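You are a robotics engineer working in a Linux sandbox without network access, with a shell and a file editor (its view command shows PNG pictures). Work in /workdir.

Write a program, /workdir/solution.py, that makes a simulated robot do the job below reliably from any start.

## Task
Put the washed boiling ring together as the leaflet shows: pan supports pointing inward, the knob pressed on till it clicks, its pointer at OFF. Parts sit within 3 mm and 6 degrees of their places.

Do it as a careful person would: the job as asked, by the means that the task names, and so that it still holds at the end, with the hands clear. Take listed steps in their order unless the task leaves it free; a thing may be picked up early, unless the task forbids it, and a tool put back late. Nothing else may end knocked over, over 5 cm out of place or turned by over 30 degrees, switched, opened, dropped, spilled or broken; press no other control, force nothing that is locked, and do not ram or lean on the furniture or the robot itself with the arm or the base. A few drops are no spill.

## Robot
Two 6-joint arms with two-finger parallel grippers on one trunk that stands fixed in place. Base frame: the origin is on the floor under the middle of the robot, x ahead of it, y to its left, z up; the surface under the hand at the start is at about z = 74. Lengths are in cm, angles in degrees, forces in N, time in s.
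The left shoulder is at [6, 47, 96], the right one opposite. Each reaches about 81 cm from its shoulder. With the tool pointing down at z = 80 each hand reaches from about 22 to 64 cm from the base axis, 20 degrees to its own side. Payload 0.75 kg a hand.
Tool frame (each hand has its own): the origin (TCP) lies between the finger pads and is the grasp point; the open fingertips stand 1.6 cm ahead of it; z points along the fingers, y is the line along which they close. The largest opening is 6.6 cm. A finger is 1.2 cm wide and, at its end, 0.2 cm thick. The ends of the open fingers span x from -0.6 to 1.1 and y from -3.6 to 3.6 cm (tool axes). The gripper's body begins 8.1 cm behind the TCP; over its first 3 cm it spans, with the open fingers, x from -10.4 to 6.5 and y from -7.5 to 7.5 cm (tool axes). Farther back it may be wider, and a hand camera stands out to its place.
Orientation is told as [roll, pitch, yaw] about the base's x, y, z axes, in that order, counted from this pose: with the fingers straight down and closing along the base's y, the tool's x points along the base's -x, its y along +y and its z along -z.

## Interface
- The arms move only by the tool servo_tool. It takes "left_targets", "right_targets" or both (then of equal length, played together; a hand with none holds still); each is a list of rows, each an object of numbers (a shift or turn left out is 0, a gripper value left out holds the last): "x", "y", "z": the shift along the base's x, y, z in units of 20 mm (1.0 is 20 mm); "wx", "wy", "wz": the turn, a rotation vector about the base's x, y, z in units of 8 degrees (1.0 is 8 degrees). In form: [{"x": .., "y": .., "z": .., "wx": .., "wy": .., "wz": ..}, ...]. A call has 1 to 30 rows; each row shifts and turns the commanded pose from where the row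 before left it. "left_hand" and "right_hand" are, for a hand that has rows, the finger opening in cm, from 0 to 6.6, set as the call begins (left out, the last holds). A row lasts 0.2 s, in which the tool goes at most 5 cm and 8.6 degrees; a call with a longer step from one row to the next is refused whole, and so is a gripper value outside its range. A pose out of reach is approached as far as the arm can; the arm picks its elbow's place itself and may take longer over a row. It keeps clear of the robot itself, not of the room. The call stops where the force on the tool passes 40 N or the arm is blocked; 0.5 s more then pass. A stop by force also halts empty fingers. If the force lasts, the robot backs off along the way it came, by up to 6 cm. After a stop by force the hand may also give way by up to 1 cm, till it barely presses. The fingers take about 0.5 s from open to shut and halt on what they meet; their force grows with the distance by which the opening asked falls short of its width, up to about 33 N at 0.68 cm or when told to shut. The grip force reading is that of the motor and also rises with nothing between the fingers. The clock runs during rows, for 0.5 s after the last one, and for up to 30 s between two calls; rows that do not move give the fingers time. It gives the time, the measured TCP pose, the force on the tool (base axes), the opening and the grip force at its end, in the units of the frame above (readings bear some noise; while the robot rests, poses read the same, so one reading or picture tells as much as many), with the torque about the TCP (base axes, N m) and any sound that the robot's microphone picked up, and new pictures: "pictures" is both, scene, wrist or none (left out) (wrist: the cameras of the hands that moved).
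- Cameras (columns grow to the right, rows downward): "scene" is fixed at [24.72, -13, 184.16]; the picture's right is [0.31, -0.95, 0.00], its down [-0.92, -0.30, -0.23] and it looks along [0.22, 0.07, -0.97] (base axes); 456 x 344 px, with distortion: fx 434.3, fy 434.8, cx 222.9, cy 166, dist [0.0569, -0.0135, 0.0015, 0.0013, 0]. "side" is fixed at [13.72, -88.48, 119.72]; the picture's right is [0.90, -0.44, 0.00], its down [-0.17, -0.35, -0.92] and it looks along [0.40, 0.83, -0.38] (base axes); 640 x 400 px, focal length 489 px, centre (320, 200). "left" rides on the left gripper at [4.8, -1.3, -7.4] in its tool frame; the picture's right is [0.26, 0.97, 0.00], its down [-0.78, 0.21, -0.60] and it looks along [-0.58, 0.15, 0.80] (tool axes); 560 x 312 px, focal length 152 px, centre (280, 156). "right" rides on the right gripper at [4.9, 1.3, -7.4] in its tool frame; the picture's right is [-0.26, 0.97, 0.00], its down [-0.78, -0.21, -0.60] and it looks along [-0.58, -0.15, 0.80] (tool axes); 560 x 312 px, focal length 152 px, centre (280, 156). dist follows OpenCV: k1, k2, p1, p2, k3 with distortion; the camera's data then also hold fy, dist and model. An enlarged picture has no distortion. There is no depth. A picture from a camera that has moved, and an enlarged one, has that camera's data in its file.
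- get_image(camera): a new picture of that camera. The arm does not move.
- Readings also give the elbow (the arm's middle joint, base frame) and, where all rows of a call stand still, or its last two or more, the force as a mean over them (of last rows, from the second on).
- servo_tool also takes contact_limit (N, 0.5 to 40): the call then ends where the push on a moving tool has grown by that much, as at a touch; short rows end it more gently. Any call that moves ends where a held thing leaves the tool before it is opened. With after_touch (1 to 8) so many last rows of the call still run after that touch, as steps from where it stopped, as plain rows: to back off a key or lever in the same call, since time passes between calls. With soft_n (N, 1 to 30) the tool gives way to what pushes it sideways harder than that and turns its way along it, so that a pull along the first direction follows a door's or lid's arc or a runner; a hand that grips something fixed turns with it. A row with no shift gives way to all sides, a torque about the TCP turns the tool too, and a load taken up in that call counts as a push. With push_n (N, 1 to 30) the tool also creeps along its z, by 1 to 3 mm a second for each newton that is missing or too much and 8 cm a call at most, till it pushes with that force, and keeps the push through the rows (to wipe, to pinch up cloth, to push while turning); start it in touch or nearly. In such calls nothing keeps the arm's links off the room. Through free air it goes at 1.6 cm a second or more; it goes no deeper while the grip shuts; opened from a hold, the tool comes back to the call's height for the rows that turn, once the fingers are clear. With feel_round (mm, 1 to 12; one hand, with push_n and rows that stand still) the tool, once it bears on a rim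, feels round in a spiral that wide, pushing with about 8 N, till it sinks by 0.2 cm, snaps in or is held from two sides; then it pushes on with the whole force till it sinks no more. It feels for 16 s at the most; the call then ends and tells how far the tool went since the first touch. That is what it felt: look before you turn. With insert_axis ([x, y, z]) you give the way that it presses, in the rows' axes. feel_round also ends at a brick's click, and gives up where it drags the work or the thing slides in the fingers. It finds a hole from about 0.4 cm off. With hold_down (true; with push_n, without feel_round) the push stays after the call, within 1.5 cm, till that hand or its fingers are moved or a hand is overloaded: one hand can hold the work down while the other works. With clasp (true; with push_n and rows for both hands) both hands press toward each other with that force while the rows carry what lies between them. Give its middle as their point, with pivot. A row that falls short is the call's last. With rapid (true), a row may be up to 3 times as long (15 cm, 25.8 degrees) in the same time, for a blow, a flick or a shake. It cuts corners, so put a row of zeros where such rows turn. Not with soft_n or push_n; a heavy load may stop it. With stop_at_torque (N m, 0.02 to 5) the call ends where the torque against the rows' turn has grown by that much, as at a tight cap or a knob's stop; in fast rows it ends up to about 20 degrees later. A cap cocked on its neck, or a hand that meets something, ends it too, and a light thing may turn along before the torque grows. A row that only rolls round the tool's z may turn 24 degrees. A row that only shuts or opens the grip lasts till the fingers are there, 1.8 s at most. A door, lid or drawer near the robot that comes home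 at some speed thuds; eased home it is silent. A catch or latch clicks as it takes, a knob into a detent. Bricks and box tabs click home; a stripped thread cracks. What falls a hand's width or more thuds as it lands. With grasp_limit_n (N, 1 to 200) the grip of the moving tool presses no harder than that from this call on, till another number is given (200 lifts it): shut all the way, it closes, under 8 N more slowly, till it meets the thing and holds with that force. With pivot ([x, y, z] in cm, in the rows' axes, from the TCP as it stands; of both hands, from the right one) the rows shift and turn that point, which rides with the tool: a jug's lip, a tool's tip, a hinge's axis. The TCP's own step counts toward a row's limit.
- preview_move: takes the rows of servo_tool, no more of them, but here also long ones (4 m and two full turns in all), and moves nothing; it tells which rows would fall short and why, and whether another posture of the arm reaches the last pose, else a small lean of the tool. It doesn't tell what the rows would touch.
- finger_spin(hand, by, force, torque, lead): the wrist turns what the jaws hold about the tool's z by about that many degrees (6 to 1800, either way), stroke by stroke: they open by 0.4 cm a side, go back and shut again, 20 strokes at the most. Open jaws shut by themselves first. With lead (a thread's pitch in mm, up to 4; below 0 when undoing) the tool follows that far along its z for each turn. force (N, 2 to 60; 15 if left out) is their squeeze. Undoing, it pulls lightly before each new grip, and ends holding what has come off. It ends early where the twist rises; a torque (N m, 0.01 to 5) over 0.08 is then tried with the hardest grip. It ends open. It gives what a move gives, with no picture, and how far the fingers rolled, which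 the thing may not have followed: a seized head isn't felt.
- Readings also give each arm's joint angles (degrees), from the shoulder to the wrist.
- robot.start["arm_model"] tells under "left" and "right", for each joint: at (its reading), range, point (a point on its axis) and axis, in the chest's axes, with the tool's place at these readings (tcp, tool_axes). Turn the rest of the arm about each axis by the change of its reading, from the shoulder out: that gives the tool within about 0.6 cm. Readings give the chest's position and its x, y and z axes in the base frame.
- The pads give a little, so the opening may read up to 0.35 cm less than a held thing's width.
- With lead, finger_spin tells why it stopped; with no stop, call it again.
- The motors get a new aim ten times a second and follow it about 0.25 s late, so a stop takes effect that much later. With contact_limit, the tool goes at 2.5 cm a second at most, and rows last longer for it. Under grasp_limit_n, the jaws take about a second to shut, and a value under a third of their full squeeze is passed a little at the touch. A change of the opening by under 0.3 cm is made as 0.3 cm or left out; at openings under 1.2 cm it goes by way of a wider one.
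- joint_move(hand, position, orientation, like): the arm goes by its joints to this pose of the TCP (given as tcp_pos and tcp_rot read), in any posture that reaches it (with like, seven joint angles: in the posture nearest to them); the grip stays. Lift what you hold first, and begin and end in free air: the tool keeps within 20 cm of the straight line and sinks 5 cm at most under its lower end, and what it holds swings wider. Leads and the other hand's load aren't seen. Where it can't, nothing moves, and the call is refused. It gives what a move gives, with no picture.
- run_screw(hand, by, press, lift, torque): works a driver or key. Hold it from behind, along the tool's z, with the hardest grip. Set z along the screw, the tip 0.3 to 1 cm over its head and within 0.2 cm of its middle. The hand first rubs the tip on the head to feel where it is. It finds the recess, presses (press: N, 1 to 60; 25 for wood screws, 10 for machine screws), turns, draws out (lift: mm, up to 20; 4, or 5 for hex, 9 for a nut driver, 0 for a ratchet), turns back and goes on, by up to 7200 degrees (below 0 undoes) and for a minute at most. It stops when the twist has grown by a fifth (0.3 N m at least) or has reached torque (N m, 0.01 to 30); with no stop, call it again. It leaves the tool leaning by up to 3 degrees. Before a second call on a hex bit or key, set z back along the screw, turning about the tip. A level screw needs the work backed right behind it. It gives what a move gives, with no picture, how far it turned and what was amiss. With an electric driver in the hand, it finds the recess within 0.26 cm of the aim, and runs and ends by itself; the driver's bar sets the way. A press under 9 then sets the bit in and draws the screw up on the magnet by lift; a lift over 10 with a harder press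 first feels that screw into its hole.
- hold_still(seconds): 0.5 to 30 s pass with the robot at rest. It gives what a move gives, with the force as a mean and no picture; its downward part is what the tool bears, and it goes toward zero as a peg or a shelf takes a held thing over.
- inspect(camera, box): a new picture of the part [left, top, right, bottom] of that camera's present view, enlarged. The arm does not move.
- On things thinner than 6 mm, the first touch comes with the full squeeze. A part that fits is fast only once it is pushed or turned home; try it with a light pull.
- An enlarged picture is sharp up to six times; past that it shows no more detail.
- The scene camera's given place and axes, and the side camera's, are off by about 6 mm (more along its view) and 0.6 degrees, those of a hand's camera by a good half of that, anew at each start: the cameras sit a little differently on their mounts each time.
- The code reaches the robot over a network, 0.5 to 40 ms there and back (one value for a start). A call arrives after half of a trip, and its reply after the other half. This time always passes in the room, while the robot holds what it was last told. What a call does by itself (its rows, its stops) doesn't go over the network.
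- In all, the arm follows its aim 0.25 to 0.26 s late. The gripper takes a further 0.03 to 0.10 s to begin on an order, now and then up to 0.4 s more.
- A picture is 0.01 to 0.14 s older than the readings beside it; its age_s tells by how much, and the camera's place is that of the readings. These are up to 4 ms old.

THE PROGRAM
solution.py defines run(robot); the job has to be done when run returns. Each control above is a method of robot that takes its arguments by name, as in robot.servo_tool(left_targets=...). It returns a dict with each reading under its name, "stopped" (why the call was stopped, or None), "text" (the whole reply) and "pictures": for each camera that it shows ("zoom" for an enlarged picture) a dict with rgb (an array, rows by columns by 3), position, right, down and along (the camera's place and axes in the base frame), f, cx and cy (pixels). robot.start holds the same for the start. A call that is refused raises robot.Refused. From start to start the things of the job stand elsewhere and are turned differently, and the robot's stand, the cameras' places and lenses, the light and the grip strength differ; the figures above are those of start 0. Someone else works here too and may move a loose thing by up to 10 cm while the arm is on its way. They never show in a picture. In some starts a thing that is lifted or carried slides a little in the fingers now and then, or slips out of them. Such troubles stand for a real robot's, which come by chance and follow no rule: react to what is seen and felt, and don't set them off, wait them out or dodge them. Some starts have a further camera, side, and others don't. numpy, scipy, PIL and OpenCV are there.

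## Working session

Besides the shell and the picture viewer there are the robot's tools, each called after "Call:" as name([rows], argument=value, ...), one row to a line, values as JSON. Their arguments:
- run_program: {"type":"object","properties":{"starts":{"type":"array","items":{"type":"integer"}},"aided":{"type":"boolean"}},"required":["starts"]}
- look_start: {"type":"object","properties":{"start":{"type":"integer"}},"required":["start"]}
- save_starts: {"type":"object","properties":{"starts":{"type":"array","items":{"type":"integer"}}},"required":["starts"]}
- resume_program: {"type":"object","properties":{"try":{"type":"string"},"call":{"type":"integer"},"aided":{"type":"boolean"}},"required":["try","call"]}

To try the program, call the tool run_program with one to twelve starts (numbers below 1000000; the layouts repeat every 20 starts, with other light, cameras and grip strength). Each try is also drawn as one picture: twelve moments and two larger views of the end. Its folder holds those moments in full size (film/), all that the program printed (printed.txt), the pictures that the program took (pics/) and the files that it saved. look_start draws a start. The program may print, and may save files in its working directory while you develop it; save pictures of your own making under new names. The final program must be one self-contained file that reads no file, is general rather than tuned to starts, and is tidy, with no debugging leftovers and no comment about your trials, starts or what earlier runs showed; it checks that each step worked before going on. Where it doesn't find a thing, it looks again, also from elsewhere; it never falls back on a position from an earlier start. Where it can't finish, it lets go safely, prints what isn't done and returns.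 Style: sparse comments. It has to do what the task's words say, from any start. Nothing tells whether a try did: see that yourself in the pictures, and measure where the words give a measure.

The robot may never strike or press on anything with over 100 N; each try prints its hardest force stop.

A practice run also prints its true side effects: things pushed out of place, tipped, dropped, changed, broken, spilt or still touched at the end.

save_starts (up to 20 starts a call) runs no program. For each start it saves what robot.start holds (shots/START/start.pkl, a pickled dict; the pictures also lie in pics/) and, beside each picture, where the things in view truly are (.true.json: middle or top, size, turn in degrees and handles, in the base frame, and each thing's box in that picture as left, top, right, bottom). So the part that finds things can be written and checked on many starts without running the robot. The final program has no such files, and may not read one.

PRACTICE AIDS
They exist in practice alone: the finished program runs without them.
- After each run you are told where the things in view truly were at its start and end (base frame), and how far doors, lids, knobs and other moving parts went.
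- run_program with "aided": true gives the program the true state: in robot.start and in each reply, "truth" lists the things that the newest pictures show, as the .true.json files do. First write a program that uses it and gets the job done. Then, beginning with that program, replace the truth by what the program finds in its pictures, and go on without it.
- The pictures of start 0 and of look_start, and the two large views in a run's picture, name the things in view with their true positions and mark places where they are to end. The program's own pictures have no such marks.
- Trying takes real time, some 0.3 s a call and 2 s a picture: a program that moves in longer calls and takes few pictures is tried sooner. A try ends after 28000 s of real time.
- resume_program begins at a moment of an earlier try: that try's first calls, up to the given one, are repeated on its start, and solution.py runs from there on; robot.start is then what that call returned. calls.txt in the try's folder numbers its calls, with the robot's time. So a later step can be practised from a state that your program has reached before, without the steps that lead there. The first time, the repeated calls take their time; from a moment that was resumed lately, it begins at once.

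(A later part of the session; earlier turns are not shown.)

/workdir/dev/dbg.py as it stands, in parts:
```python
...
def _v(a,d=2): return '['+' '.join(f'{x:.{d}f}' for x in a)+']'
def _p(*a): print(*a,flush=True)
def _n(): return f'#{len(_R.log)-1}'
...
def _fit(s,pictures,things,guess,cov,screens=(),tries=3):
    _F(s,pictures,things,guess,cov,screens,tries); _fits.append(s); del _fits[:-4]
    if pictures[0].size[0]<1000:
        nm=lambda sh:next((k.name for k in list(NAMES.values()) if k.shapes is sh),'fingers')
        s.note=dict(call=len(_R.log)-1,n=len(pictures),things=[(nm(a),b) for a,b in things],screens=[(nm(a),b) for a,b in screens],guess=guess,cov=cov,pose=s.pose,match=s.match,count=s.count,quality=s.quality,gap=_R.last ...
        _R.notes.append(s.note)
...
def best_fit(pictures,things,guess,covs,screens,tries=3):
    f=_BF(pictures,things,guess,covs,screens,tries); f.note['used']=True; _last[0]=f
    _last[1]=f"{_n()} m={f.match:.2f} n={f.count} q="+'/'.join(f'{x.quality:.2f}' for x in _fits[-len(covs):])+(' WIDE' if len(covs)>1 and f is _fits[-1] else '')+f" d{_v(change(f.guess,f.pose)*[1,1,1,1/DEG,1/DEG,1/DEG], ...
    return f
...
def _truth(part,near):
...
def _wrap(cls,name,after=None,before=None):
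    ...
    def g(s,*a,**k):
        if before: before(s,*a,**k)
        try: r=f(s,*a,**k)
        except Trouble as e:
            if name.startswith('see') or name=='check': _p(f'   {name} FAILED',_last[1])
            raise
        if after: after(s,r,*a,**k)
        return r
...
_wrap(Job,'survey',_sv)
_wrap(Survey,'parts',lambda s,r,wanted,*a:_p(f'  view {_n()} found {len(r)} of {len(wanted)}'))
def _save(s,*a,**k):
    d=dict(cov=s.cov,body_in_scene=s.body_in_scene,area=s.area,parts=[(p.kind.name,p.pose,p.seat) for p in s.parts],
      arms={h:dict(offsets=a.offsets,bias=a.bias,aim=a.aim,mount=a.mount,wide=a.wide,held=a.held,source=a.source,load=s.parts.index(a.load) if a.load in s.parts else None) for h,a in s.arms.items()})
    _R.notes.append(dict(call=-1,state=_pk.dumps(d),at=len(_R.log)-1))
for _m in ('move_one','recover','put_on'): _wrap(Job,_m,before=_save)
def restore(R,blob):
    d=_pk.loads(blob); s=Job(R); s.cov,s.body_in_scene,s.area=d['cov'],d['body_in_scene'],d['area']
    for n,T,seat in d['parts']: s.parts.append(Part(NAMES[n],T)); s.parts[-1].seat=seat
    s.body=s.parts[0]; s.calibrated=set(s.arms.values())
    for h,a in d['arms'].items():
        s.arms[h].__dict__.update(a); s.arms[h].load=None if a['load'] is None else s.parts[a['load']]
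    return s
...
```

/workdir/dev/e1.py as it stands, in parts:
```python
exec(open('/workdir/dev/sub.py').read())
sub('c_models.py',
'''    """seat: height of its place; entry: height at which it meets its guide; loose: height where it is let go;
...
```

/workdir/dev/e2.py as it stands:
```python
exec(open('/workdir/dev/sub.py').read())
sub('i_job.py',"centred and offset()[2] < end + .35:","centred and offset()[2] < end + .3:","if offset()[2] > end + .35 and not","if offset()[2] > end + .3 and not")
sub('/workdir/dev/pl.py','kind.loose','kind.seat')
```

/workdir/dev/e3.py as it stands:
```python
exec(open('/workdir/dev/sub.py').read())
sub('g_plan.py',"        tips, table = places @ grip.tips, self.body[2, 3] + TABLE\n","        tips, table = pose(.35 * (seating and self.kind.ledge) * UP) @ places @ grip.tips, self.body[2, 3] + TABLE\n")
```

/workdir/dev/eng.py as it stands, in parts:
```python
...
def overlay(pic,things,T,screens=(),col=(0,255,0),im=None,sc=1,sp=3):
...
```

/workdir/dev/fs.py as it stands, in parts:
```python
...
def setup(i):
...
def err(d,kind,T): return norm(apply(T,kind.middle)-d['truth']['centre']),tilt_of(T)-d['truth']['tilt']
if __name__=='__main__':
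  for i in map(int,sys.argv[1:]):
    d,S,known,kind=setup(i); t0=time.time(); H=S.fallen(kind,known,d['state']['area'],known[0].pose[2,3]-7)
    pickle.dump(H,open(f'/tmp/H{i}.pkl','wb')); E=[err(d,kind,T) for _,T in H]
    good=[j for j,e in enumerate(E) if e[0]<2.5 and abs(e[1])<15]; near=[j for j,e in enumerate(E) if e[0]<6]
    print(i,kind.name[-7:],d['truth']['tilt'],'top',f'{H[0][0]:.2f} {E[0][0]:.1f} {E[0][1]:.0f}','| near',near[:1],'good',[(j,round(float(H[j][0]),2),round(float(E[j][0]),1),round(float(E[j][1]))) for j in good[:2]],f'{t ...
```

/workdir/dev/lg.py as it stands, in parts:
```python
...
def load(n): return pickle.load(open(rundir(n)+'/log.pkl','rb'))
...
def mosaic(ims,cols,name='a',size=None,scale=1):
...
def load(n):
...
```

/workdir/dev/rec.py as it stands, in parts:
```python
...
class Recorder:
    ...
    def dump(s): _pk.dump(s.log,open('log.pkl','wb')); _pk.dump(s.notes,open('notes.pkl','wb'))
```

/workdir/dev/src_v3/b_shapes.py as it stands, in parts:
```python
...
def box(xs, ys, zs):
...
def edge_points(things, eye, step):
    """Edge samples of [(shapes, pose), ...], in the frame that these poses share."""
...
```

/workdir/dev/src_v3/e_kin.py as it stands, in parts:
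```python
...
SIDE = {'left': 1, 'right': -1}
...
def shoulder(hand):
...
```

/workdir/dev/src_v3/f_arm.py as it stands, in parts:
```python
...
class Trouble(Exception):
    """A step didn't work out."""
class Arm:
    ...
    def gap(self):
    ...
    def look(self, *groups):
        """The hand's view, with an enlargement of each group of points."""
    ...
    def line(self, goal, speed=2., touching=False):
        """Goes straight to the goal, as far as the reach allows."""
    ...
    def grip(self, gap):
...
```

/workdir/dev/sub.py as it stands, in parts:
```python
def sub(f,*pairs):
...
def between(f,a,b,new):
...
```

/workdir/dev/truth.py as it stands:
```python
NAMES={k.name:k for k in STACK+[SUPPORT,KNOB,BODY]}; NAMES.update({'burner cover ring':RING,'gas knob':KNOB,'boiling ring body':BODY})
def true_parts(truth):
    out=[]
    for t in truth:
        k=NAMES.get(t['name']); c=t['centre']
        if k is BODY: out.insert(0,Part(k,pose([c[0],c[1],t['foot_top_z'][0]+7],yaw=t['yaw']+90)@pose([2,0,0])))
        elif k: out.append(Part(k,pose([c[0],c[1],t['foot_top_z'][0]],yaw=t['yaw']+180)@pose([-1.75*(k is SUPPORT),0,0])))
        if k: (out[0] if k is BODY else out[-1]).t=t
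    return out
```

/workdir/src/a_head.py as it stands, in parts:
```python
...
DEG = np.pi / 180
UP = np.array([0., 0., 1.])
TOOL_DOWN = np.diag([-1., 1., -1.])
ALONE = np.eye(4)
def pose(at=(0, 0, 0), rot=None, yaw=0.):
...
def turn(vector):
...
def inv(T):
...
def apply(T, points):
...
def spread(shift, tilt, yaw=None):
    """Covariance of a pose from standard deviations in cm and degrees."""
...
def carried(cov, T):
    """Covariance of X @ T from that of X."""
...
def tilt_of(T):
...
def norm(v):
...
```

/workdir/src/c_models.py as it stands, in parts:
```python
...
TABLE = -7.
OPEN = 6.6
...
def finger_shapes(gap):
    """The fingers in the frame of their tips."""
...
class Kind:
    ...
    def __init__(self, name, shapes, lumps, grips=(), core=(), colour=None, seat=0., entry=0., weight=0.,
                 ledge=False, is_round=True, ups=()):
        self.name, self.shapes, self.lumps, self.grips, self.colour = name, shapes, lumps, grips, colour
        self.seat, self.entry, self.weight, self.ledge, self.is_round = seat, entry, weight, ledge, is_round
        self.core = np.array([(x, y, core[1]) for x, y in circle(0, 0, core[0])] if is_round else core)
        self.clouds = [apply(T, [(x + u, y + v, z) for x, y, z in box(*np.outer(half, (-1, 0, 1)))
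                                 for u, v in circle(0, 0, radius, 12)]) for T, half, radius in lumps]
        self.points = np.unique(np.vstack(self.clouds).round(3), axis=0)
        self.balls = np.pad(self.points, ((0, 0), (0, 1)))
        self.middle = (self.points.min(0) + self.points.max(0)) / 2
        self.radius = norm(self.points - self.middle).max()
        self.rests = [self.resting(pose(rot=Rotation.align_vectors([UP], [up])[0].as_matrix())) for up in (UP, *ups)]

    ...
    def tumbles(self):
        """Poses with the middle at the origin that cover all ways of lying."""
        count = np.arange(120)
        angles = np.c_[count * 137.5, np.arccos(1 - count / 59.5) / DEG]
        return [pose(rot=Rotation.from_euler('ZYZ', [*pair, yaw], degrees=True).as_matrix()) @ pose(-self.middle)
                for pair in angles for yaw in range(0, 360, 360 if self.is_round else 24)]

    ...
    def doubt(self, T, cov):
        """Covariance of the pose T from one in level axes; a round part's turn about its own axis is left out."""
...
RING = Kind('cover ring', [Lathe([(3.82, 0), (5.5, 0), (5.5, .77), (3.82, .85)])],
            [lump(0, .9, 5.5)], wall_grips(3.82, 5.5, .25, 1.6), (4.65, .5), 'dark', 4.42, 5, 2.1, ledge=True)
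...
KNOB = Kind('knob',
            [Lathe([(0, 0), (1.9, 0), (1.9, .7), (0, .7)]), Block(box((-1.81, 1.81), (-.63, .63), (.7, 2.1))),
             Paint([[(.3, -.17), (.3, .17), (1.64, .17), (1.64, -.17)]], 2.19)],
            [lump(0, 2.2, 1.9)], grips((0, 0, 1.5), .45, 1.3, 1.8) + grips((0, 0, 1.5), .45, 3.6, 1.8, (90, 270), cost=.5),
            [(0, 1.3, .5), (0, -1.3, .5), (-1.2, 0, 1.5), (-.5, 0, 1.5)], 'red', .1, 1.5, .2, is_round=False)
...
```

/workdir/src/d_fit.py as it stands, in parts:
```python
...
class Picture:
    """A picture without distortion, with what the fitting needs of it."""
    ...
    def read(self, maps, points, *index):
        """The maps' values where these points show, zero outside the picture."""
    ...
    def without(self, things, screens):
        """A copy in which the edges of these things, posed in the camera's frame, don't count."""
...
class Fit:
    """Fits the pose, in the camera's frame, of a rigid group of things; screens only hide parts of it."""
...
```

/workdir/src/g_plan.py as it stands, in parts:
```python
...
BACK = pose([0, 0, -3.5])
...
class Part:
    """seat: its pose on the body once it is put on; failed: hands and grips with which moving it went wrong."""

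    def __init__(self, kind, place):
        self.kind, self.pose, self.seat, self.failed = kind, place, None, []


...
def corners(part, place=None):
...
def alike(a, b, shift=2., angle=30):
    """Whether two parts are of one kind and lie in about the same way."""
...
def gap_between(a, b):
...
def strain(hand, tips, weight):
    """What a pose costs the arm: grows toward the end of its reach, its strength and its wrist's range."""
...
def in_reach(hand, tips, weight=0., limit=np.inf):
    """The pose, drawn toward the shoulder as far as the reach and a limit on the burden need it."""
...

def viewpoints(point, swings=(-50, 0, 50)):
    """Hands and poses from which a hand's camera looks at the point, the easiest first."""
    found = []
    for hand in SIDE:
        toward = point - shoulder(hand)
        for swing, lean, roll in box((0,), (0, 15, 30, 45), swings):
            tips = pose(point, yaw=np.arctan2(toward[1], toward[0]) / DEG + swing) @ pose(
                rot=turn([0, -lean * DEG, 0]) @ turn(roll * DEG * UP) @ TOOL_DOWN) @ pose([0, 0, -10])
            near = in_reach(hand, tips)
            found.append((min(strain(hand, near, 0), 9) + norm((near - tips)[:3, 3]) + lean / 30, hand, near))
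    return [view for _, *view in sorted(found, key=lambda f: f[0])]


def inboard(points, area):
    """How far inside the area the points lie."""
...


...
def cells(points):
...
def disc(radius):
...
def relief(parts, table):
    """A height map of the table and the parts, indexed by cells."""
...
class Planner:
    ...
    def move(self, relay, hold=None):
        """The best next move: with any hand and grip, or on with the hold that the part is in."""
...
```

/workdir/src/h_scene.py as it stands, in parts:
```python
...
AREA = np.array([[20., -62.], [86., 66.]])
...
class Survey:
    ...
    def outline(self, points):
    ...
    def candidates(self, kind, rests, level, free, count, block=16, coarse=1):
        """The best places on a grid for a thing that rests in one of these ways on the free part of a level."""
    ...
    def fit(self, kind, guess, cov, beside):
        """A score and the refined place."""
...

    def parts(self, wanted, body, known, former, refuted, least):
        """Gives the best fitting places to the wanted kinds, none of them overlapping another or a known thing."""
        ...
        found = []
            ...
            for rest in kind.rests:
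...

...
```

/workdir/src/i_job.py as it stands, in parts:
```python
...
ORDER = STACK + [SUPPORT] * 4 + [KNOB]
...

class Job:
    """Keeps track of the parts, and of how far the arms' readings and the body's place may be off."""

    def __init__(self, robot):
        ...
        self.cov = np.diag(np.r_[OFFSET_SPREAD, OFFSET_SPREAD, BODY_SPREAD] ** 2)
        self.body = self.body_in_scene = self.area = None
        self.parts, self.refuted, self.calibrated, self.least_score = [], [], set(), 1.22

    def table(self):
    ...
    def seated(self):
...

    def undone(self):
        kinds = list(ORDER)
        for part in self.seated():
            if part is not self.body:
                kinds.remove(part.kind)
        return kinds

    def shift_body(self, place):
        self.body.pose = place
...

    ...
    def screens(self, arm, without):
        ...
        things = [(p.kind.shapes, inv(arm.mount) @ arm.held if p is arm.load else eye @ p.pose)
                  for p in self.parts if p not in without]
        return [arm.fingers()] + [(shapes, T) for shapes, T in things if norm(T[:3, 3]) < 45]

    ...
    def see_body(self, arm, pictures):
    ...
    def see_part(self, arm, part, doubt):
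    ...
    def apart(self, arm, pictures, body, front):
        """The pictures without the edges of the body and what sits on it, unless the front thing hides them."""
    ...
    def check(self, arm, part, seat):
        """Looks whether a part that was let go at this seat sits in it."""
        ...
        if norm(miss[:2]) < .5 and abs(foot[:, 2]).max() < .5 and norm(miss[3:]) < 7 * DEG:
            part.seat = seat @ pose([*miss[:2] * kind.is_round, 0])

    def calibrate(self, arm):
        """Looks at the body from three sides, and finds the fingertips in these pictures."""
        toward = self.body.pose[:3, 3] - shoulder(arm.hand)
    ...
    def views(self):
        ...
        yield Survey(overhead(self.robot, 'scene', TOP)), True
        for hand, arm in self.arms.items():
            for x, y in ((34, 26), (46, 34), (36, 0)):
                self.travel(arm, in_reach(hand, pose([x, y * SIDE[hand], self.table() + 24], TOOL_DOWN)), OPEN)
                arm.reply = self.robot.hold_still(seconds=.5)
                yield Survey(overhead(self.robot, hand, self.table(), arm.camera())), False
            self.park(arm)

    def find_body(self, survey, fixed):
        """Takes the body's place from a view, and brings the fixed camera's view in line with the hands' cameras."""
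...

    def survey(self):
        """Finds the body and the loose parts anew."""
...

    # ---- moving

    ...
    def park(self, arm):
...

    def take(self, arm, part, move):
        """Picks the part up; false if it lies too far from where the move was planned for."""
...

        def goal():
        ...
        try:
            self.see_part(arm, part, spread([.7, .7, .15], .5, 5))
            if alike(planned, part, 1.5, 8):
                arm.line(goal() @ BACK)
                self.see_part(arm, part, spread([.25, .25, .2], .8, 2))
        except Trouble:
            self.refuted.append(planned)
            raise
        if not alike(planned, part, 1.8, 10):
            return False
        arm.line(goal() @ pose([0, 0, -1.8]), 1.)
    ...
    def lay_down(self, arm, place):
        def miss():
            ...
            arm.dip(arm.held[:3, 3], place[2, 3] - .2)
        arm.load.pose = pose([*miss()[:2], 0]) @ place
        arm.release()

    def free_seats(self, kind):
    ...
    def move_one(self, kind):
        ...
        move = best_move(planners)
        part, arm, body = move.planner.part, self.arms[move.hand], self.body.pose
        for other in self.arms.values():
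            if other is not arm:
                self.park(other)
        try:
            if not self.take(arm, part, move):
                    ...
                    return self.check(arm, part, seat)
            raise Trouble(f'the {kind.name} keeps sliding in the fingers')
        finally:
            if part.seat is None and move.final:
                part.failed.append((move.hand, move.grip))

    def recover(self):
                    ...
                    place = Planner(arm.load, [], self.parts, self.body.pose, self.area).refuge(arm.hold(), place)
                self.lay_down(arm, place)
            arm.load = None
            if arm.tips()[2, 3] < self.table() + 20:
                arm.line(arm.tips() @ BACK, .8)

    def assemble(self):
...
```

```bash
cd /workdir/dev; cat > hs.py <<'E'
from fs import *
def views(d,known):
    out=[]
    for V in d['views']:
        eye=inv(V['camera']); out.append(([Picture(p) for p in V['pics']],V['camera'],[(finger_shapes(V['gap']),V['fingers'])]+[(p.kind.shapes,eye@p.pose) for p in known if norm((eye@p.pose)[:3,3])<35]))
    return out
def trace(kind,T,VS):
    cov=spread([.6,.6,1.3],8); M=pose(kind.middle); cov=carried(kind.doubt(T@M,cov),inv(M)); fs=[]
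    for j,(pics,cam,scr) in enumerate(VS):
        f=Fit(pics,[(kind.shapes,ALONE)],inv(cam)@T,cov,scr,2); T=cam@f.pose; fs.append(f)
        cov=4*f.cov+carried(kind.doubt(T@M,spread(.25,2)),inv(M))
    return T,fs
if __name__=='__main__':
  ims=[]
  for i in map(int,sys.argv[1:]):
    d,S,known,kind=setup(i); H=pickle.load(open(f'/tmp/H{i}.pkl','rb')); VS=views(d,known); t0=time.time()
    H=[h for h in H if err(d,kind,h[1])[0]<7][:20]; R=[]
    for sc,T in H:
        T,fs=trace(kind,T,VS); R.append((sum(f.quality*min(1,f.count/60) for f in fs),sc,T,fs))
    if not R: print(i,'none'); continue
    R.sort(key=lambda r:-r[0]); E=[err(d,kind,r[2]) for r in R]; ok=[e[0]<.9 and abs(e[1])<5 for e in E]
    ds=lambda j:f"{R[j][0]:.2f} o{R[j][1]:.2f} m"+'/'.join(f'{f.match:.2f}' for f in R[j][3])+f" n{R[j][3][0].count} e{E[j][0]:.1f} {E[j][1]:.0f}"
    o=ok.index(not ok[0]) if (not ok[0]) in ok else None
    print(i,kind.name[-7:],d['truth']['tilt'],len(H),'OK ' if ok[0] else 'BAD',ds(0),'|',ds(o) if o is not None else '',f'{time.time()-t0:.0f}s',flush=True)
    pickle.dump([(r[0],r[1],r[2]) for r in R],open(f'/tmp/R{i}.pkl','wb'))
E
export OMP_NUM_THREADS=1; python hs.py $(seq 0 17) > h1.out 2>&1 & python hs.py $(seq 18 35) > h2.out 2>&1; wait; cat h1.out h2.out
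```

```text
0 e crown 27 20 OK  1.01 o1.32 m0.83/0.76 n569 e0.2 -1 | 0.67 o1.29 m0.58/0.52 n320 e1.2 129 5s
1 er ring 14 20 OK  1.26 o1.04 m0.90/0.91 n331 e0.2 -1 | 1.23 o1.05 m0.87/0.92 n332 e0.1 152 4s
2 e crown 0 20 OK  1.10 o1.39 m0.75/0.78 n286 e0.2 0 | 0.78 o1.36 m0.59/0.55 n271 e0.2 179 4s
3 ner cap 45 16 OK  1.07 o0.84 m0.73/0.84 n158 e0.2 -1 | 0.79 o0.35 m0.64/0.63 n127 e0.2 54 2s
4 support 95 20 OK  1.51 o1.17 m0.98/0.93 n207 e0.2 1 | 1.14 o0.79 m0.73/0.73 n225 e3.4 1 3s
5 support 4 20 BAD 1.22 o0.98 m0.73/0.95 n168 e8.2 93 | 1.18 o1.05 m0.85/0.95 n172 e0.1 0 3s
6 support 0 14 OK  1.15 o0.95 m0.81/0.85 n157 e0.2 0 | 0.90 o0.88 m0.72/0.42 n139 e3.6 146 2s
7 ip dish 35 20 BAD 1.27 o0.85 m0.82/0.91 n179 e1.2 114 | 1.25 o0.79 m0.90/0.87 n512 e0.4 -0 4s
8 er head 59 8 OK  0.83 o0.99 m0.63/0.71 n504 e0.4 0 | 0.61 o1.05 m0.50/0.55 n232 e1.1 62 2s
9 support 77 13 OK  1.27 o1.19 m0.92/0.91 n203 e0.2 4 | 1.10 o1.13 m0.79/0.76 n251 e0.3 14 2s
10 support 111 10 BAD 1.39 o1.18 m0.96/0.86 n184 e5.2 -35 | 1.39 o1.02 m0.98/0.91 n188 e0.2 -1 1s
11 e crown 45 20 OK  0.88 o1.32 m0.75/0.65 n567 e0.3 0 | 0.73 o1.23 m0.58/0.54 n360 e0.4 95 5s
12 er ring 180 20 BAD 1.31 o0.74 m0.90/0.85 n345 e0.5 -179 | 1.29 o0.79 m0.89/0.85 n344 e0.4 -1 5s
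13 er head 4 20 OK  1.22 o1.37 m0.84/0.82 n430 e0.1 0 | 1.08 o1.38 m0.77/0.72 n217 e0.7 172 5s
14 e crown 0 20 OK  1.31 o1.44 m0.89/0.86 n604 e0.1 0 | 1.04 o1.36 m0.70/0.68 n330 e0.1 179 5s
15 er ring 12 20 OK  1.28 o0.80 m0.88/0.85 n360 e0.1 0 | 1.25 o0.77 m0.89/0.85 n359 e0.1 156 4s
16 e crown 0 20 OK  1.23 o1.38 m0.76/0.83 n263 e0.1 0 | 0.91 o1.34 m0.54/0.62 n279 e0.2 179 4s
17 ner cap 180 20 BAD 1.72 o1.43 m0.93/0.99 n136 e0.4 -180 | 1.32 o1.41 m0.88/0.93 n189 e0.2 -5 2s
18 support 95 20 OK  1.55 o1.35 m0.97/0.99 n240 e0.1 -2 | 1.24 o1.17 m0.80/0.77 n237 e3.5 -1 3s
19 support 95 20 OK  1.55 o1.42 m0.97/0.99 n240 e0.0 -2 | 1.26 o1.12 m0.80/0.87 n314 e0.2 8 3s
20 support 8 8 OK  1.07 o1.14 m0.67/0.86 n195 e0.1 -1 | 0.88 o0.84 m0.69/0.58 n137 e4.0 142 1s
21 ip dish 0 20 BAD 1.52 o0.98 m0.94/0.95 n195 e1.3 177 | 1.40 o1.07 m0.98/0.96 n446 e0.3 0 4s
22 er head 0 20 OK  1.57 o1.15 m0.95/0.96 n520 e0.3 0 | 1.31 o1.36 m0.78/0.78 n202 e0.9 178 4s
23 e crown 16 20 OK  1.31 o1.15 m0.86/0.90 n662 e0.3 -0 | 0.86 o1.30 m0.62/0.72 n364 e1.2 149 4s
24 er ring 9 20 OK  1.55 o1.36 m0.95/0.94 n298 e0.2 0 | 1.50 o1.37 m0.95/0.94 n299 e0.2 162 4s
25 ner cap 0 18 OK  1.44 o1.22 m0.94/0.88 n176 e0.3 1 | 1.03 o1.21 m0.66/0.64 n250 e0.6 179 2s
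26 support 0 10 OK  1.33 o1.12 m0.83/0.92 n175 e0.2 0 | 1.03 o1.14 m0.78/0.64 n80 e2.7 171 1s
27 support 0 5 OK  1.35 o1.21 m0.81/0.95 n177 e0.1 0 | 0.93 o1.14 m0.69/0.59 n99 e2.7 171 1s
28 support 0 5 OK  1.32 o1.17 m0.82/0.93 n179 e0.1 0 | 1.10 o1.17 m0.75/0.70 n94 e1.5 178 1s
29 er head 1 20 OK  1.42 o1.36 m0.91/0.89 n572 e0.5 0 | 1.26 o1.42 m0.81/0.77 n234 e0.9 177 4s
30 er ring 20 10 OK  1.31 o0.89 m0.88/0.85 n299 e0.1 0 | 1.30 o0.99 m0.87/0.89 n297 e0.1 139 2s
31 none
32 ner cap 0 20 OK  1.59 o1.24 m0.99/0.96 n153 e0.7 4 | 1.43 o1.29 m0.99/0.81 n158 e0.7 17 3s
33 support 98 20 OK  1.56 o0.81 m0.98/0.94 n202 e0.3 -1 | 1.31 o0.95 m0.83/0.78 n93 e1.2 -42 3s
34 support 93 20 OK  1.27 o1.11 m0.91/0.87 n150 e0.3 1 | 1.02 o1.21 m0.69/0.65 n128 e3.2 1 2s
35 support 95 20 OK  1.48 o1.39 m0.96/0.98 n168 e0.3 1 | 1.18 o1.14 m0.75/0.79 n189 e3.5 1 3s
```

```bash
cd /workdir/dev; cat > hv.py <<'E'
from hs import *
ims=[]
for a in sys.argv[1:]:
    i=int(a.strip('r')); d,S,known,kind=setup(i); VS=views(d,known); R=pickle.load(open(f'/tmp/R{i}.pkl','rb'))
    T=next(r[2] for r in R if err(d,kind,r[2])[0]<.9 and abs(err(d,kind,r[2])[1])<8)
    for pics,cam,scr in VS[:2-('r' in a)]:
        p=pics[-1]; im=(255*(p.rgb/255.)**.6).astype(np.uint8)
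        ims.append(im if 'r' in a else overlay(p,[(kind.shapes,ALONE)],inv(cam)@T,scr,im=im,sp=6))
mosaic(ims,2,scale=1.1)
E
python hv.py 17 12r 24r 15r 1r
```

```text
(no output)
```

View /workdir/v/a.png

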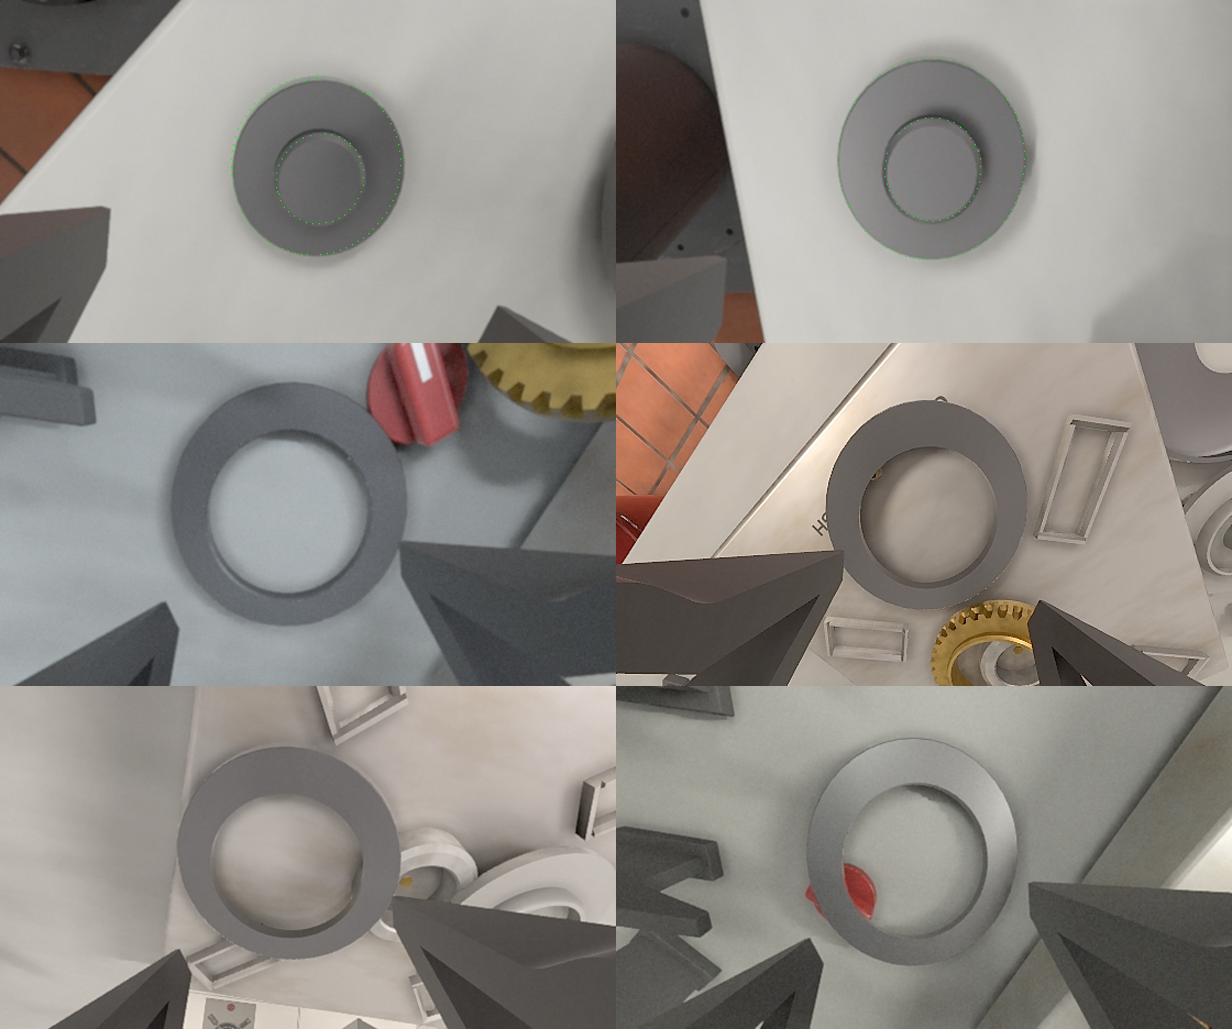

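```bash
cd /workdir; cat > /tmp/e.py <<'E'
exec(open('/workdir/dev/sub.py').read())
between('h_scene.py','    def parts(self, wanted',None,'''    def standing(self, kind, body, level, known, count):
        """Scores and places for a part that stands upright at the level of the table or of the deck."""
        deck = self.outline(apply(body, box((-18.9, 13), (-13, 13), (0,))))
        free = self.floor < 1 - deck if level == TABLE else deck
        rests = [pose(yaw=a) @ pose(-kind.middle * [1, 1, 0]) for a in range(0, 360, 360 if kind.is_round else 15)]
        return [self.fit(kind, T, spread([.4, .4, .15], .5, 6), known)
                for T in self.candidates(kind, rests, body[2, 3] + level, free, count)]

    def parts(self, wanted, body):
        """Gives the best fitting places on the table to the wanted kinds, none of them overlapping another."""
        found = [(score, Part(kind, place)) for kind in dict.fromkeys(wanted)
                 for score, place in self.standing(kind, body.pose, TABLE, [body], 3 + 4 * wanted.count(kind))]
        parts = []
        for score, part in sorted(found, key=lambda f: -f[0]):
            if (score > part.kind.least_score and sum(p.kind is part.kind for p in parts) < wanted.count(part.kind)
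                    and all(gap_between(part, other) > -.4 for other in parts + [body])):
                parts.append(part)
        return parts

    def confirms(self, part, known):
        score, place = self.fit(part.kind, part.pose, spread([.3, .3, .15], .5, 3), [p for p in known if p is not part])
        return score > part.kind.least_score - .15 and alike(part, Part(part.kind, place), .7, 6)

    def anyhow(self, kind, known, limit):
        """Scores and poses, the best first, for a part that may lie in any way on the table or on known things."""
        rest, body = copy.copy(self), known[0].pose
        rest.view = self.view.without([(p.kind.shapes, self.eye @ p.pose) for p in known], [])
        table = body[2, 3] + TABLE
        free = self.outline(box((AREA[0, 0], limit), AREA[:, 1], (table,))) > self.floor
        if not kind.is_round:
            free &= cv2.dilate(self.colours[kind.colour], disc(3)) > .5
        found = [guess for level in (TABLE, 0) for guess in rest.standing(kind, body, level, known, 6)]
        ground = cv2.erode(relief(known, table), disc(1))
        for T in rest.candidates(kind, kind.tumbles(), table + 6, free, 60, 32):
            ray = self.view.camera[:3, 3] - apply(T, kind.middle)
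            shifts = np.arange(-6, 14, .25)[:, None] * ray / ray[2]
            points = apply(T, edge_points([(kind.shapes, ALONE)], 99 * UP, lambda _: .7)[0]) + shifts[:, None]
            clear = (points[..., 2] > ground[tuple(np.moveaxis(cells(points), -1, 0))]).all(1)
            found.append(rest.fit(kind, pose(shifts[clear.argmax()]) @ T, spread([.4, .4, .5], 6), known))
        return [(score, T) for score, T in sorted(found, key=lambda f: -f[0]) if apply(T, kind.middle)[0] < limit]
''')
sub('c_models.py','''        self.core = np''','''        self.least_score = 1.12 if weight != 1.4 else .97
        self.core = np''',
'''        count = np.arange(120)
''','''        count = np.arange(60 if self is RING else 120)
''')
open('/workdir/src/d_fit.py','a').write('''

def cross_check(kind, guess, views):
    """Fits a roughly guessed pose to several views in turn: the edges that bear it out, its worst match, the pose."""
    def doubt(cov):
        return carried(kind.doubt(guess, cov), pose(-kind.middle))

    cov, fits = doubt(spread([.6, .6, 1.3], 8)), []
    for pictures, camera, screens in views + views[:1]:
        fits.append(Fit(pictures, [(kind.shapes, ALONE)], inv(camera) @ guess, cov, screens, 2))
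        guess = camera @ fits[-1].pose
        cov = 4 * fits[-1].cov + doubt(spread(.25, 2))
    return sum(f.count * (f.quality - .25) for f in fits[1:]), min(f.match for f in fits[1:]), guess
''')
between('g_plan.py','def viewpoints(','def inboard(','''def viewpoints(point):
    """A hand, and two poses some way apart from which its camera looks at the point."""
    found = []
    for hand in SIDE:
        toward = point - shoulder(hand)
        for lean, sway, roll in box((0, 15, 30, 45), (-15, 0, 15), (-50, 0, 50)):
            tips = (pose(point, yaw=np.arctan2(toward[1], toward[0]) / DEG)
                    @ pose(rot=turn([sway * DEG, -lean * DEG, 0]) @ turn(roll * DEG * UP) @ TOOL_DOWN)
                    @ pose([0, 0, -10]))
            near = in_reach(hand, tips)
            cost = min(strain(hand, near, 0), 9) + norm((near - tips)[:3, 3]) + np.hypot(lean, sway) / 30
            found.append((cost, hand, near, apply(near, (4.4, 0, -8.9))))
    _, hand, first, eye = min(found, key=lambda f: f[0])
    return hand, (first, min((f for f in found if f[1] == hand), key=lambda f: f[0] - min(norm(f[3] - eye), 9) / 4)[2])


''')
sub('g_plan.py','''    """seat: its pose on the body once it is put on; failed: hands and grips with which moving it went wrong."""

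    def __init__(self, kind, place):
        self.kind, self.pose, self.seat, self.failed = kind, place, None, []
''','''    """seat: its pose on the body once it is put on; failed: hands and grips with which moving it went wrong;
    sure: whether it is known to be there; level: whether it rests on table or deck in a known way."""

    def __init__(self, kind, place, sure=True, level=True):
        self.kind, self.pose, self.sure, self.level, self.seat, self.failed = kind, place, sure, level, None, []
''')
between('i_job.py','    def survey(self):','    # ---- moving','''    def examine(self, kind, guesses):
        """Looks at a place from two sides; the part is taken as found if one of the guessed poses is borne out."""
        hand, stations = viewpoints(apply(guesses[0], kind.middle))
        arm, views = self.take_turn(hand), []
        self.parts.append(Part(kind, guesses[0], sure=False))
        for tips in stations:
            self.travel(arm, tips, OPEN)
            pictures = arm.look(np.vstack([apply(T, kind.points) for T in guesses]))
            with suppress(Trouble):
                body = self.see_body(arm, pictures)
                pictures = self.apart(arm, pictures, body, (kind.shapes, inv(arm.camera()) @ guesses[0]))
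            views.append((pictures, arm.camera(), self.screens(arm, [])))
        results = [(evidence, Part(kind, T, level=False)) for evidence, match, T in
                   (cross_check(kind, guess, views) for guess in guesses) if match > .55 and evidence > 30]
        results = [r for r in results if not any(alike(r[1], p, 1.5, 20) for p in self.parts if p.sure)]
        if not results:
            return False
        part = max(results, key=lambda r: r[0])[1]
        part.failed = [hold for p in self.parts if alike(p, part) for hold in p.failed]
        self.parts.append(part)
        if kind is self.undone()[0] and kind is not KNOB:
            for seat in self.free_seats(kind):
                if alike(part, Part(kind, self.body.pose @ seat), .7, 7):
                    self.check(arm, part, seat)
        return True

    def search(self, survey, kind):
        """Examines the likeliest places for the missing parts of this kind."""
        known = [p for p in self.parts if p.sure]
        guesses = [T for score, T in survey.anyhow(kind, known, self.limit) if score > .6]
        for _ in range(2 + self.missing().count(kind)):
            if guesses and kind in self.missing():
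                away = norm(np.array([apply(T, kind.middle) for T in guesses]) - apply(guesses[0], kind.middle))
                found = self.examine(kind, [T for T, d in zip(guesses, away) if d < 7][:24])
                if found:
                    away = norm(np.array([apply(T, kind.middle) for T in guesses]) - apply(self.parts[-1].pose, kind.middle))
                guesses = [T for T, d in zip(guesses, away) if d > 4]

    def survey(self):
        """Finds the body and the loose parts, looking from elsewhere while any is missing."""
        for survey, fixed in self.views():
            if fixed or self.body is None:
                self.find_body(survey, fixed)
            if self.body is None:
                continue
            if self.area is None:
                self.parts += survey.parts(ORDER, self.body)
                plan = np.vstack([corners(p)[:, :2] for p in self.parts])
                self.area, self.limit = ConvexHull(plan).equations, plan[:, 0].max() + 4
            elif fixed:
                for part in self.parts:
                    if part.sure and part.seat is None:
                        part.sure = survey.confirms(part, [p for p in self.parts if p.sure])
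            for kind in dict.fromkeys(self.missing()):
                self.search(survey, kind)
            if not self.missing():
                break
        self.parts = [p for p in self.parts if p.sure]
        if self.body is None:
            raise Trouble('the body of the boiling ring is not to be seen')

''')
between('i_job.py','    def undone(self):','    def shift_body','''    def undone(self):
        return lacking(self.seated())

    def missing(self):
        return lacking([p for p in self.parts if p.sure])

''')
sub('i_job.py','''class Job:
''','''def lacking(parts):
    """The kinds of the parts that aren't among these, in the leaflet's order."""
    kinds = [p.kind for p in parts]
    return [kind for i, kind in enumerate(ORDER) if ORDER[:i].count(kind) >= kinds.count(kind)]


class Job:
''','''        self.body = self.body_in_scene = self.area = None
        self.parts, self.refuted, self.calibrated, self.least_score = [], [], set(), 1.22
''','''        self.body = self.body_in_scene = self.area = self.limit = None
        self.parts, self.calibrated = [], set()
''','''for p in self.parts if p not in without]''','''for p in self.parts if p.sure and p not in without]''',
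'''        for hand, arm in self.arms.items():
            for x, y in ((34, 26), (46, 34), (36, 0)):
''','''        for hand in SIDE:
            for x, y in ((34, 26), (46, 34), (36, 0)):
                arm = self.take_turn(hand)
''','''arm.camera())), False
            self.park(arm)
''','''arm.camera())), False
''','''    def take(self, arm''','''    def take_turn(self, hand):
        """The arm of this hand, once the other is out of its way."""
        for arm in self.arms.values():
            if arm.hand != hand:
                self.park(arm)
        return self.arms[hand]

    def take(self, arm''','''        try:
            self.see_part(arm, part, spread([.7, .7, .15], .5, 5))
            if alike(planned, part, 1.5, 8):
                arm.line(goal() @ BACK)
                self.see_part(arm, part, spread([.25, .25, .2], .8, 2))
        except Trouble:
            self.refuted.append(planned)
            raise
''','''        self.see_part(arm, part, spread([.7, .7, .15], .5, 5) if part.level else spread(.4, 2.5))
        if alike(planned, part, 1.5, 8):
            arm.line(goal() @ BACK)
            self.see_part(arm, part, spread([.25, .25, .2], .8 if part.level else 1.5, 2))
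''','''        arm.load.pose = pose([*miss()[:2], 0]) @ place
''','''        arm.load.pose, arm.load.level = pose([*miss()[:2], 0]) @ place, True
''','''        part, arm, body = move.planner.part, self.arms[move.hand], self.body.pose
        for other in self.arms.values():
            if other is not arm:
                self.park(other)
''','''        part, arm, body = move.planner.part, self.take_turn(move.hand), self.body.pose
''','''            raise Trouble(f'the {kind.name} keeps sliding in the fingers')
''','''            raise Trouble(f'the {kind.name} keeps sliding in the fingers')
        except Trouble:
            part.sure = False
            raise
''','''                self.lay_down(arm, place)
            arm.load = None
''','''                self.lay_down(arm, place)
            elif arm.load:
                arm.load.pose = arm.tips() @ arm.held
            arm.load = None
''','''            part.seat = seat @ pose([*miss[:2] * kind.is_round, 0])
''','''            part.seat = seat @ pose([*miss[:2] * kind.is_round, 0])
        else:
            raise Trouble(f'the {kind.name} does not sit in its seat')
''','''                if alike(part, Part(kind, self.body.pose @ seat), .7, 7):
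                    self.check(arm, part, seat)
''','''                if alike(part, Part(kind, self.body.pose @ seat), .7, 7):
                    with suppress(Trouble):
                        self.check(arm, part, seat)
''')
sub('/workdir/dev/dbg.py','''_wrap(Survey,'parts',lambda s,r,wanted,*a:_p(f'  view {_n()} found {len(r)} of {len(wanted)}'))
''','''_wrap(Survey,'parts',lambda s,r,wanted,*a:_p(f'  view {_n()} found {len(r)} of {len(wanted)}'))
_wrap(Survey,'anyhow',lambda s,r,kind,*a:_p(f'  anyhow {_n()} {kind.name}','; '.join(f'{c:.2f} {_v(apply(T,kind.middle),0)} {tilt_of(T):.0f}' for c,T in r[:4])))
_CC=cross_check; _cc=[]
def cross_check(*a): r=_CC(*a); _cc.append(r); return r
def _ex(s,r,kind,g):
    _p(f'  EXAMINE {_n()} {kind.name} {r}','; '.join(f'{e:.0f} m{m:.2f} {_v(apply(T,kind.middle),1)} {tilt_of(T):.0f}' for e,m,T in sorted(_cc,key=lambda c:-c[0])[:3:2]),_truth(s.parts[-1],inv(s.body.pose)@s.parts[-1].pose)); _cc.clear()
_wrap(Job,'examine',_ex)
''','''d=dict(cov=s.cov,''','''d=dict(limit=s.limit,flags=[(p.sure,p.level) for p in s.parts],cov=s.cov,''','''    s.body=s.parts[0];''','''    s.limit=d.get('limit',68)
    for p,f in zip(s.parts,d.get('flags',[])): p.sure,p.level=f
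    s.body=s.parts[0];''','''            if name.startswith('see') or name=='check': _p(f'   {name} FAILED',_last[1])''','''            if name.startswith('see') or name=='check': _p(f'   {name} FAILED',_last[1],_truth(a[1],inv(s.body.pose)@a[1].pose) if name in('check','see_part') else '')''',
'''    if pictures[0].size[0]<1000:''','''    if pictures[0].size[0]<1000 and sys._getframe(1).f_code.co_name!='cross_check':''')
E
python /tmp/e.py; cat > dev/x10.py <<'E'
# deliberate drops at random points of the carry
def _main(R):
    rng=np.random.RandomState(int(abs(_B[0][0,3]*1000+_B[0][1,3]*77))+SEED); left={k:n for k,n in DROPS.items()}
    J=Job(R); tr=J.travel
    def travel(arm,goal,gap=None):
        k=arm.load.kind if arm.load else None
        if not left.get(k) or not arm.load.sure or not arm.load.level: return tr(arm,goal,gap)
        f=arm.follow
        def follow(path,speed=3.,gap=None,touching=False):
            if len(path)==35:
                left[k]-=1; u=rng.uniform(*SPAN); f(path[:max(1,int(u*len(path)))],speed); T=inv(J.body.pose)@arm.tips()@arm.held
                arm.grip(min(6.6,arm.gap()+1.6)); arm.line(arm.tips()@BACK); arm.grip(0); raise Trouble(f'DROP {k.name} at {_v(T[:3,3],0)}')
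            f(path,speed,gap,touching)
        arm.follow=follow
        try: tr(arm,goal,gap)
        finally: arm.follow=f
    J.travel=travel; J.assemble(); print('Not put on',[k.name for k in J.undone()])
E
echo 'SEED=0; SPAN=(.35,1.02); DROPS={DISH:1,HEAD:1,LARGE:1,RING:1,SMALL:1,CAP:1,SUPPORT:3,KNOB:1}' > dev/cfg.py; dev/mk.sh rec.py truth.py dbg.py cfg.py x10.py; python -c "import solution"
```

```text
(no output)
```

Call:
run_program(starts=[11], aided=true)

```text
start 11: the program ran to its end; ended at 2032 s after 1200 calls; force stops 0; side effects: none; picture: runs/036_start11/film.png
truly, at the start (base frame, cm): boiling ring body middle [46.3, 11.1, 78.5], turned -94.0 degrees; pan support middle [30.2, -20.4, 78.1], turned -101.0 degrees; pan support middle [36.5, -20.7, 78.1], turned -84.0 degrees; pan support middle [48.1, -21.7, 78.1], turned -78.0 degrees; pan support middle [65.2, -11.0, 78.1], turned -107.0 degrees; drip dish middle [38.4, 38.1, 74.9], turned 175.0 degrees; burner head middle [54.8, 33.3, 76.5], turned -93.0 degrees; large flame crown middle [35.7, -9.8, 75.1], turned -90.0 degrees; burner cover ring middle [56.5, -10.0, 74.4], turned -90.0 degrees; small flame crown middle [66.1, 36.3, 75.7], turned 162.0 degrees; burner cap middle [65.6, 48.4, 74.8], turned -27.0 degrees; gas knob middle [46.1, -11.6, 75.1], turned -70.0 degrees
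truly, at the end (base frame, cm): boiling ring body middle [46.3, 11.1, 78.5], turned -94.0 degrees; pan support middle [54.9, 3.6, 85.1], turned -48.0 degrees; pan support middle [55.7, 17.6, 85.1], turned 41.0 degrees; pan support middle [41.7, 18.5, 85.1], turned 132.0 degrees; pan support middle [40.8, 4.3, 85.1], turned -139.0 degrees; drip dish middle [48.2, 11.1, 81.9], turned 176.0 degrees; burner head middle [48.3, 11.1, 83.9], turned -123.0 degrees; large flame crown middle [48.4, 11.1, 84.9], turned -86.0 degrees; burner cover ring middle [48.4, 11.1, 85.8], turned 18.0 degrees; small flame crown middle [48.3, 11.1, 85.5], turned 174.0 degrees; burner cap middle [48.3, 11.2, 87.4], turned -14.0 degrees; gas knob middle [32.6, 12.0, 82.1], turned -93.0 degrees
Looking again: DROP drip dish at [-0 4 4].
Looking again: DROP burner head at [-1 18 2].
Looking again: DROP large flame crown at [-3 -13 4].
Looking again: DROP cover ring at [2 -15 4].
Looking again: DROP small flame crown at [2 3 8].
Looking again: DROP burner cap at [2 12 5].
Looking again: DROP pan support at [-5 -26 -5].
Looking again: DROP pan support at [5 -7 7].
Looking again: DROP pan support at [-15 -27 -5].
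Looking again: DROP knob at [-4 -9 10].
Not put on []
 cpu 532
```

```bash
cd /workdir; grep 'DROP\|EXAMINE\|TAKE\|FAILED\|settle' runs/036_start11/dbg.txt | cut -c1-190
```

```text
TAKE drip dish left lean 0 w 0.3 cost 0.1 at [38.28 38.24 73.78] tilt 0.6 yaw -0.0 #45 t=89
Looking again: DROP drip dish at [-0 4 4].
  EXAMINE #89 drip dish True 460 m0.97 [48.5 15.8 83.3] 10; 458 m0.96 [48.5 15.8 83.3] 10  TRUE c[-0.32 4.63 2.50] err[0.03 -0.01 -0.08] tilt 9
TAKE drip dish left lean 0 w 0.3 cost 0.1 at [48.45 15.60 82.45] tilt 9.7 yaw 104.2 #89 t=179
TAKE burner head left lean -7 w 2.6 cost 0.1 at [54.82 33.58 73.95] tilt 0.3 yaw 0.0 #132 t=237
Looking again: DROP burner head at [-1 18 2].
  EXAMINE #175 burner head True 485 m0.91 [49.1 32.7 76.4] 0; 484 m0.91 [49.1 32.7 76.4] 0  TRUE c[-0.69 21.44 -4.50] err[0.13 0.08 0.03] tilt 0
TAKE burner head left lean -7 w 2.6 cost 0.1 at [49.11 32.68 73.94] tilt 0.2 yaw 0.0 #175 t=314
TAKE large flame crown left lean -21 w 1.8 cost 2.5 at [35.88 -9.87 73.93] tilt 0.6 yaw -0.0 #222 t=379
Looking again: DROP large flame crown at [-3 -13 4].
  EXAMINE #266 large flame crown True 307 m0.78 [44.6 -1.5 82.1] 0; 304 m0.77 [44.6 -1.5 82.1] 0  TRUE c[-3.11 -12.81 1.10] err[-0.07 -0.09 0.05] tilt 0
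TAKE large flame crown left lean -14 w 1.8 cost 1.8 at [44.56 -1.54 80.96] tilt 0.3 yaw -33.7 #267 t=482
TAKE cover ring right lean -14 w 1.7 cost 4.3 RELAY at [56.79 -9.91 74.06] tilt 0.7 yaw 0.0 #319 t=551
TAKE cover ring right lean -42 w 1.7 cost 4.0 at [55.77 -12.74 74.10] tilt 0.5 yaw -0.0 #328 t=563
Looking again: DROP cover ring at [2 -15 4].
  EXAMINE #375 cover ring True 223 m0.94 [50.0 -5.5 78.1] 45; 219 m0.93 [50.0 -5.5 78.1] 45  TRUE c[2.56 -16.42 -2.80] err[-0.14 -0.10 -0.01] tilt 45
TAKE cover ring right lean -42 w 1.7 cost 3.0 at [49.98 -5.16 77.80] tilt 44.6 yaw -29.3 #375 t=638
TAKE small flame crown left lean -14 w 4.6 cost 0.4 at [66.15 36.65 73.90] tilt 0.1 yaw -0.0 #428 t=715
Looking again: DROP small flame crown at [2 3 8].
  EXAMINE #472 small flame crown True 153 m0.73 [50.3 13.4 87.8] 24; 152 m0.72 [50.3 13.4 87.8] 24  TRUE c[1.74 2.37 6.90] err[0.07 -0.14 0.06] tilt 23
TAKE small flame crown left lean -14 w 4.6 cost 0.4 at [50.74 13.90 86.28] tilt 23.5 yaw -117.6 #472 t=793
TAKE burner cap left lean -14 w 5.0 cost 0.3 at [65.64 48.86 73.86] tilt 0.0 yaw -0.0 #520 t=856
Looking again: DROP burner cap at [2 12 5].
  EXAMINE #568 burner cap True 146 m0.84 [50.7 23.1 81.8] 1; 145 m0.83 [50.7 23.1 81.8] 1  TRUE c[1.67 11.99 0.80] err[0.01 -0.05 0.14] tilt 0
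TAKE burner cap left lean -7 w 5.0 cost 0.3 at [50.74 23.12 80.93] tilt 1.0 yaw -67.3 #568 t=932
TAKE pan support right lean -7 w 0.8 cost 3.3 RELAY at [48.82 -23.37 73.84] tilt 0.2 yaw 102.1 #623 t=1028
Looking again: DROP pan support at [-5 -26 -5].
  EXAMINE #665 pan support True 264 m0.86 [41.1 -12.8 77.9] 0; 264 m0.86 [41.1 -12.8 77.9] 0  TRUE c[-5.81 -24.42 -2.90] err[0.04 -0.01 -0.04] tilt 0 yaw 123
TAKE pan support right lean -7 w 0.8 cost 3.4 RELAY at [41.97 -14.28 73.74] tilt 0.3 yaw 118.9 #665 t=1113
TAKE pan support left lean -28 w 0.8 cost 1.0 at [39.12 -7.08 73.84] tilt 0.0 yaw 126.8 #698 t=1198
Looking again: DROP pan support at [5 -7 7].
  EXAMINE #742 pan support True 213 m0.98 [52.3 -11.8 74.3] 95; 213 m0.98 [52.3 -11.8 74.3] 95  TRUE c[5.31 -22.85 -6.30] err[0.01 0.09 -0.19] tilt 95 yaw -162
TAKE pan support right lean -7 w 0.8 cost 3.3 RELAY at [30.14 -22.24 73.84] tilt 0.4 yaw 79.3 #742 t=1289
Looking again: DROP pan support at [-15 -27 -5].
  EXAMINE #783 pan support True 229 m0.97 [31.3 -14.6 77.8] 0; 229 m0.97 [31.3 -14.6 77.8] 0  TRUE c[-15.46 -26.90 -2.90] err[-0.08 0.13 -0.10] tilt 0 yaw 105
TAKE pan support left lean -35 w 0.8 cost 2.0 at [31.65 -16.30 73.68] tilt 0.3 yaw 101.2 #784 t=1411
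   settle False #820 [0.11 0.15 0.35]
TAKE pan support right lean -7 w 0.8 cost 3.3 RELAY at [37.05 -22.49 73.87] tilt 0.3 yaw 96.9 #844 t=1506
TAKE pan support left lean -28 w 0.8 cost 1.0 at [39.38 -7.20 73.85] tilt 0.0 yaw 126.8 #881 t=1560
TAKE pan support right lean -42 w 0.8 cost 4.5 at [65.09 -12.52 73.87] tilt 0.4 yaw 73.7 #935 t=1641
   settle False #978 [0.18 -0.10 0.21]
TAKE pan support right lean 115 w 4.4 cost 8.2 RELAY at [55.01 -15.36 74.74] tilt 94.5 yaw -165.5 #1002 t=1718
TAKE pan support left lean 65 w 4.4 cost 4.8 at [41.30 -12.52 74.97] tilt 94.8 yaw -127.9 #1040 t=1787
TAKE knob right lean -28 w 1.3 cost 1.1 at [46.43 -11.55 73.89] tilt 0.2 yaw 109.4 #1088 t=1855
Looking again: DROP knob at [-4 -9 10].
  EXAMINE #1131 knob True 239 m0.90 [56.9 -15.8 74.9] 0; 238 m0.91 [56.9 -15.8 74.9] 0  TRUE c[10.18 -26.52 -5.90] err[0.09 0.06 -0.05] tilt 0 yaw 4
TAKE knob right lean -28 w 1.3 cost 1.0 at [56.89 -15.84 73.85] tilt 0.1 yaw 0.2 #1131 t=1934
```

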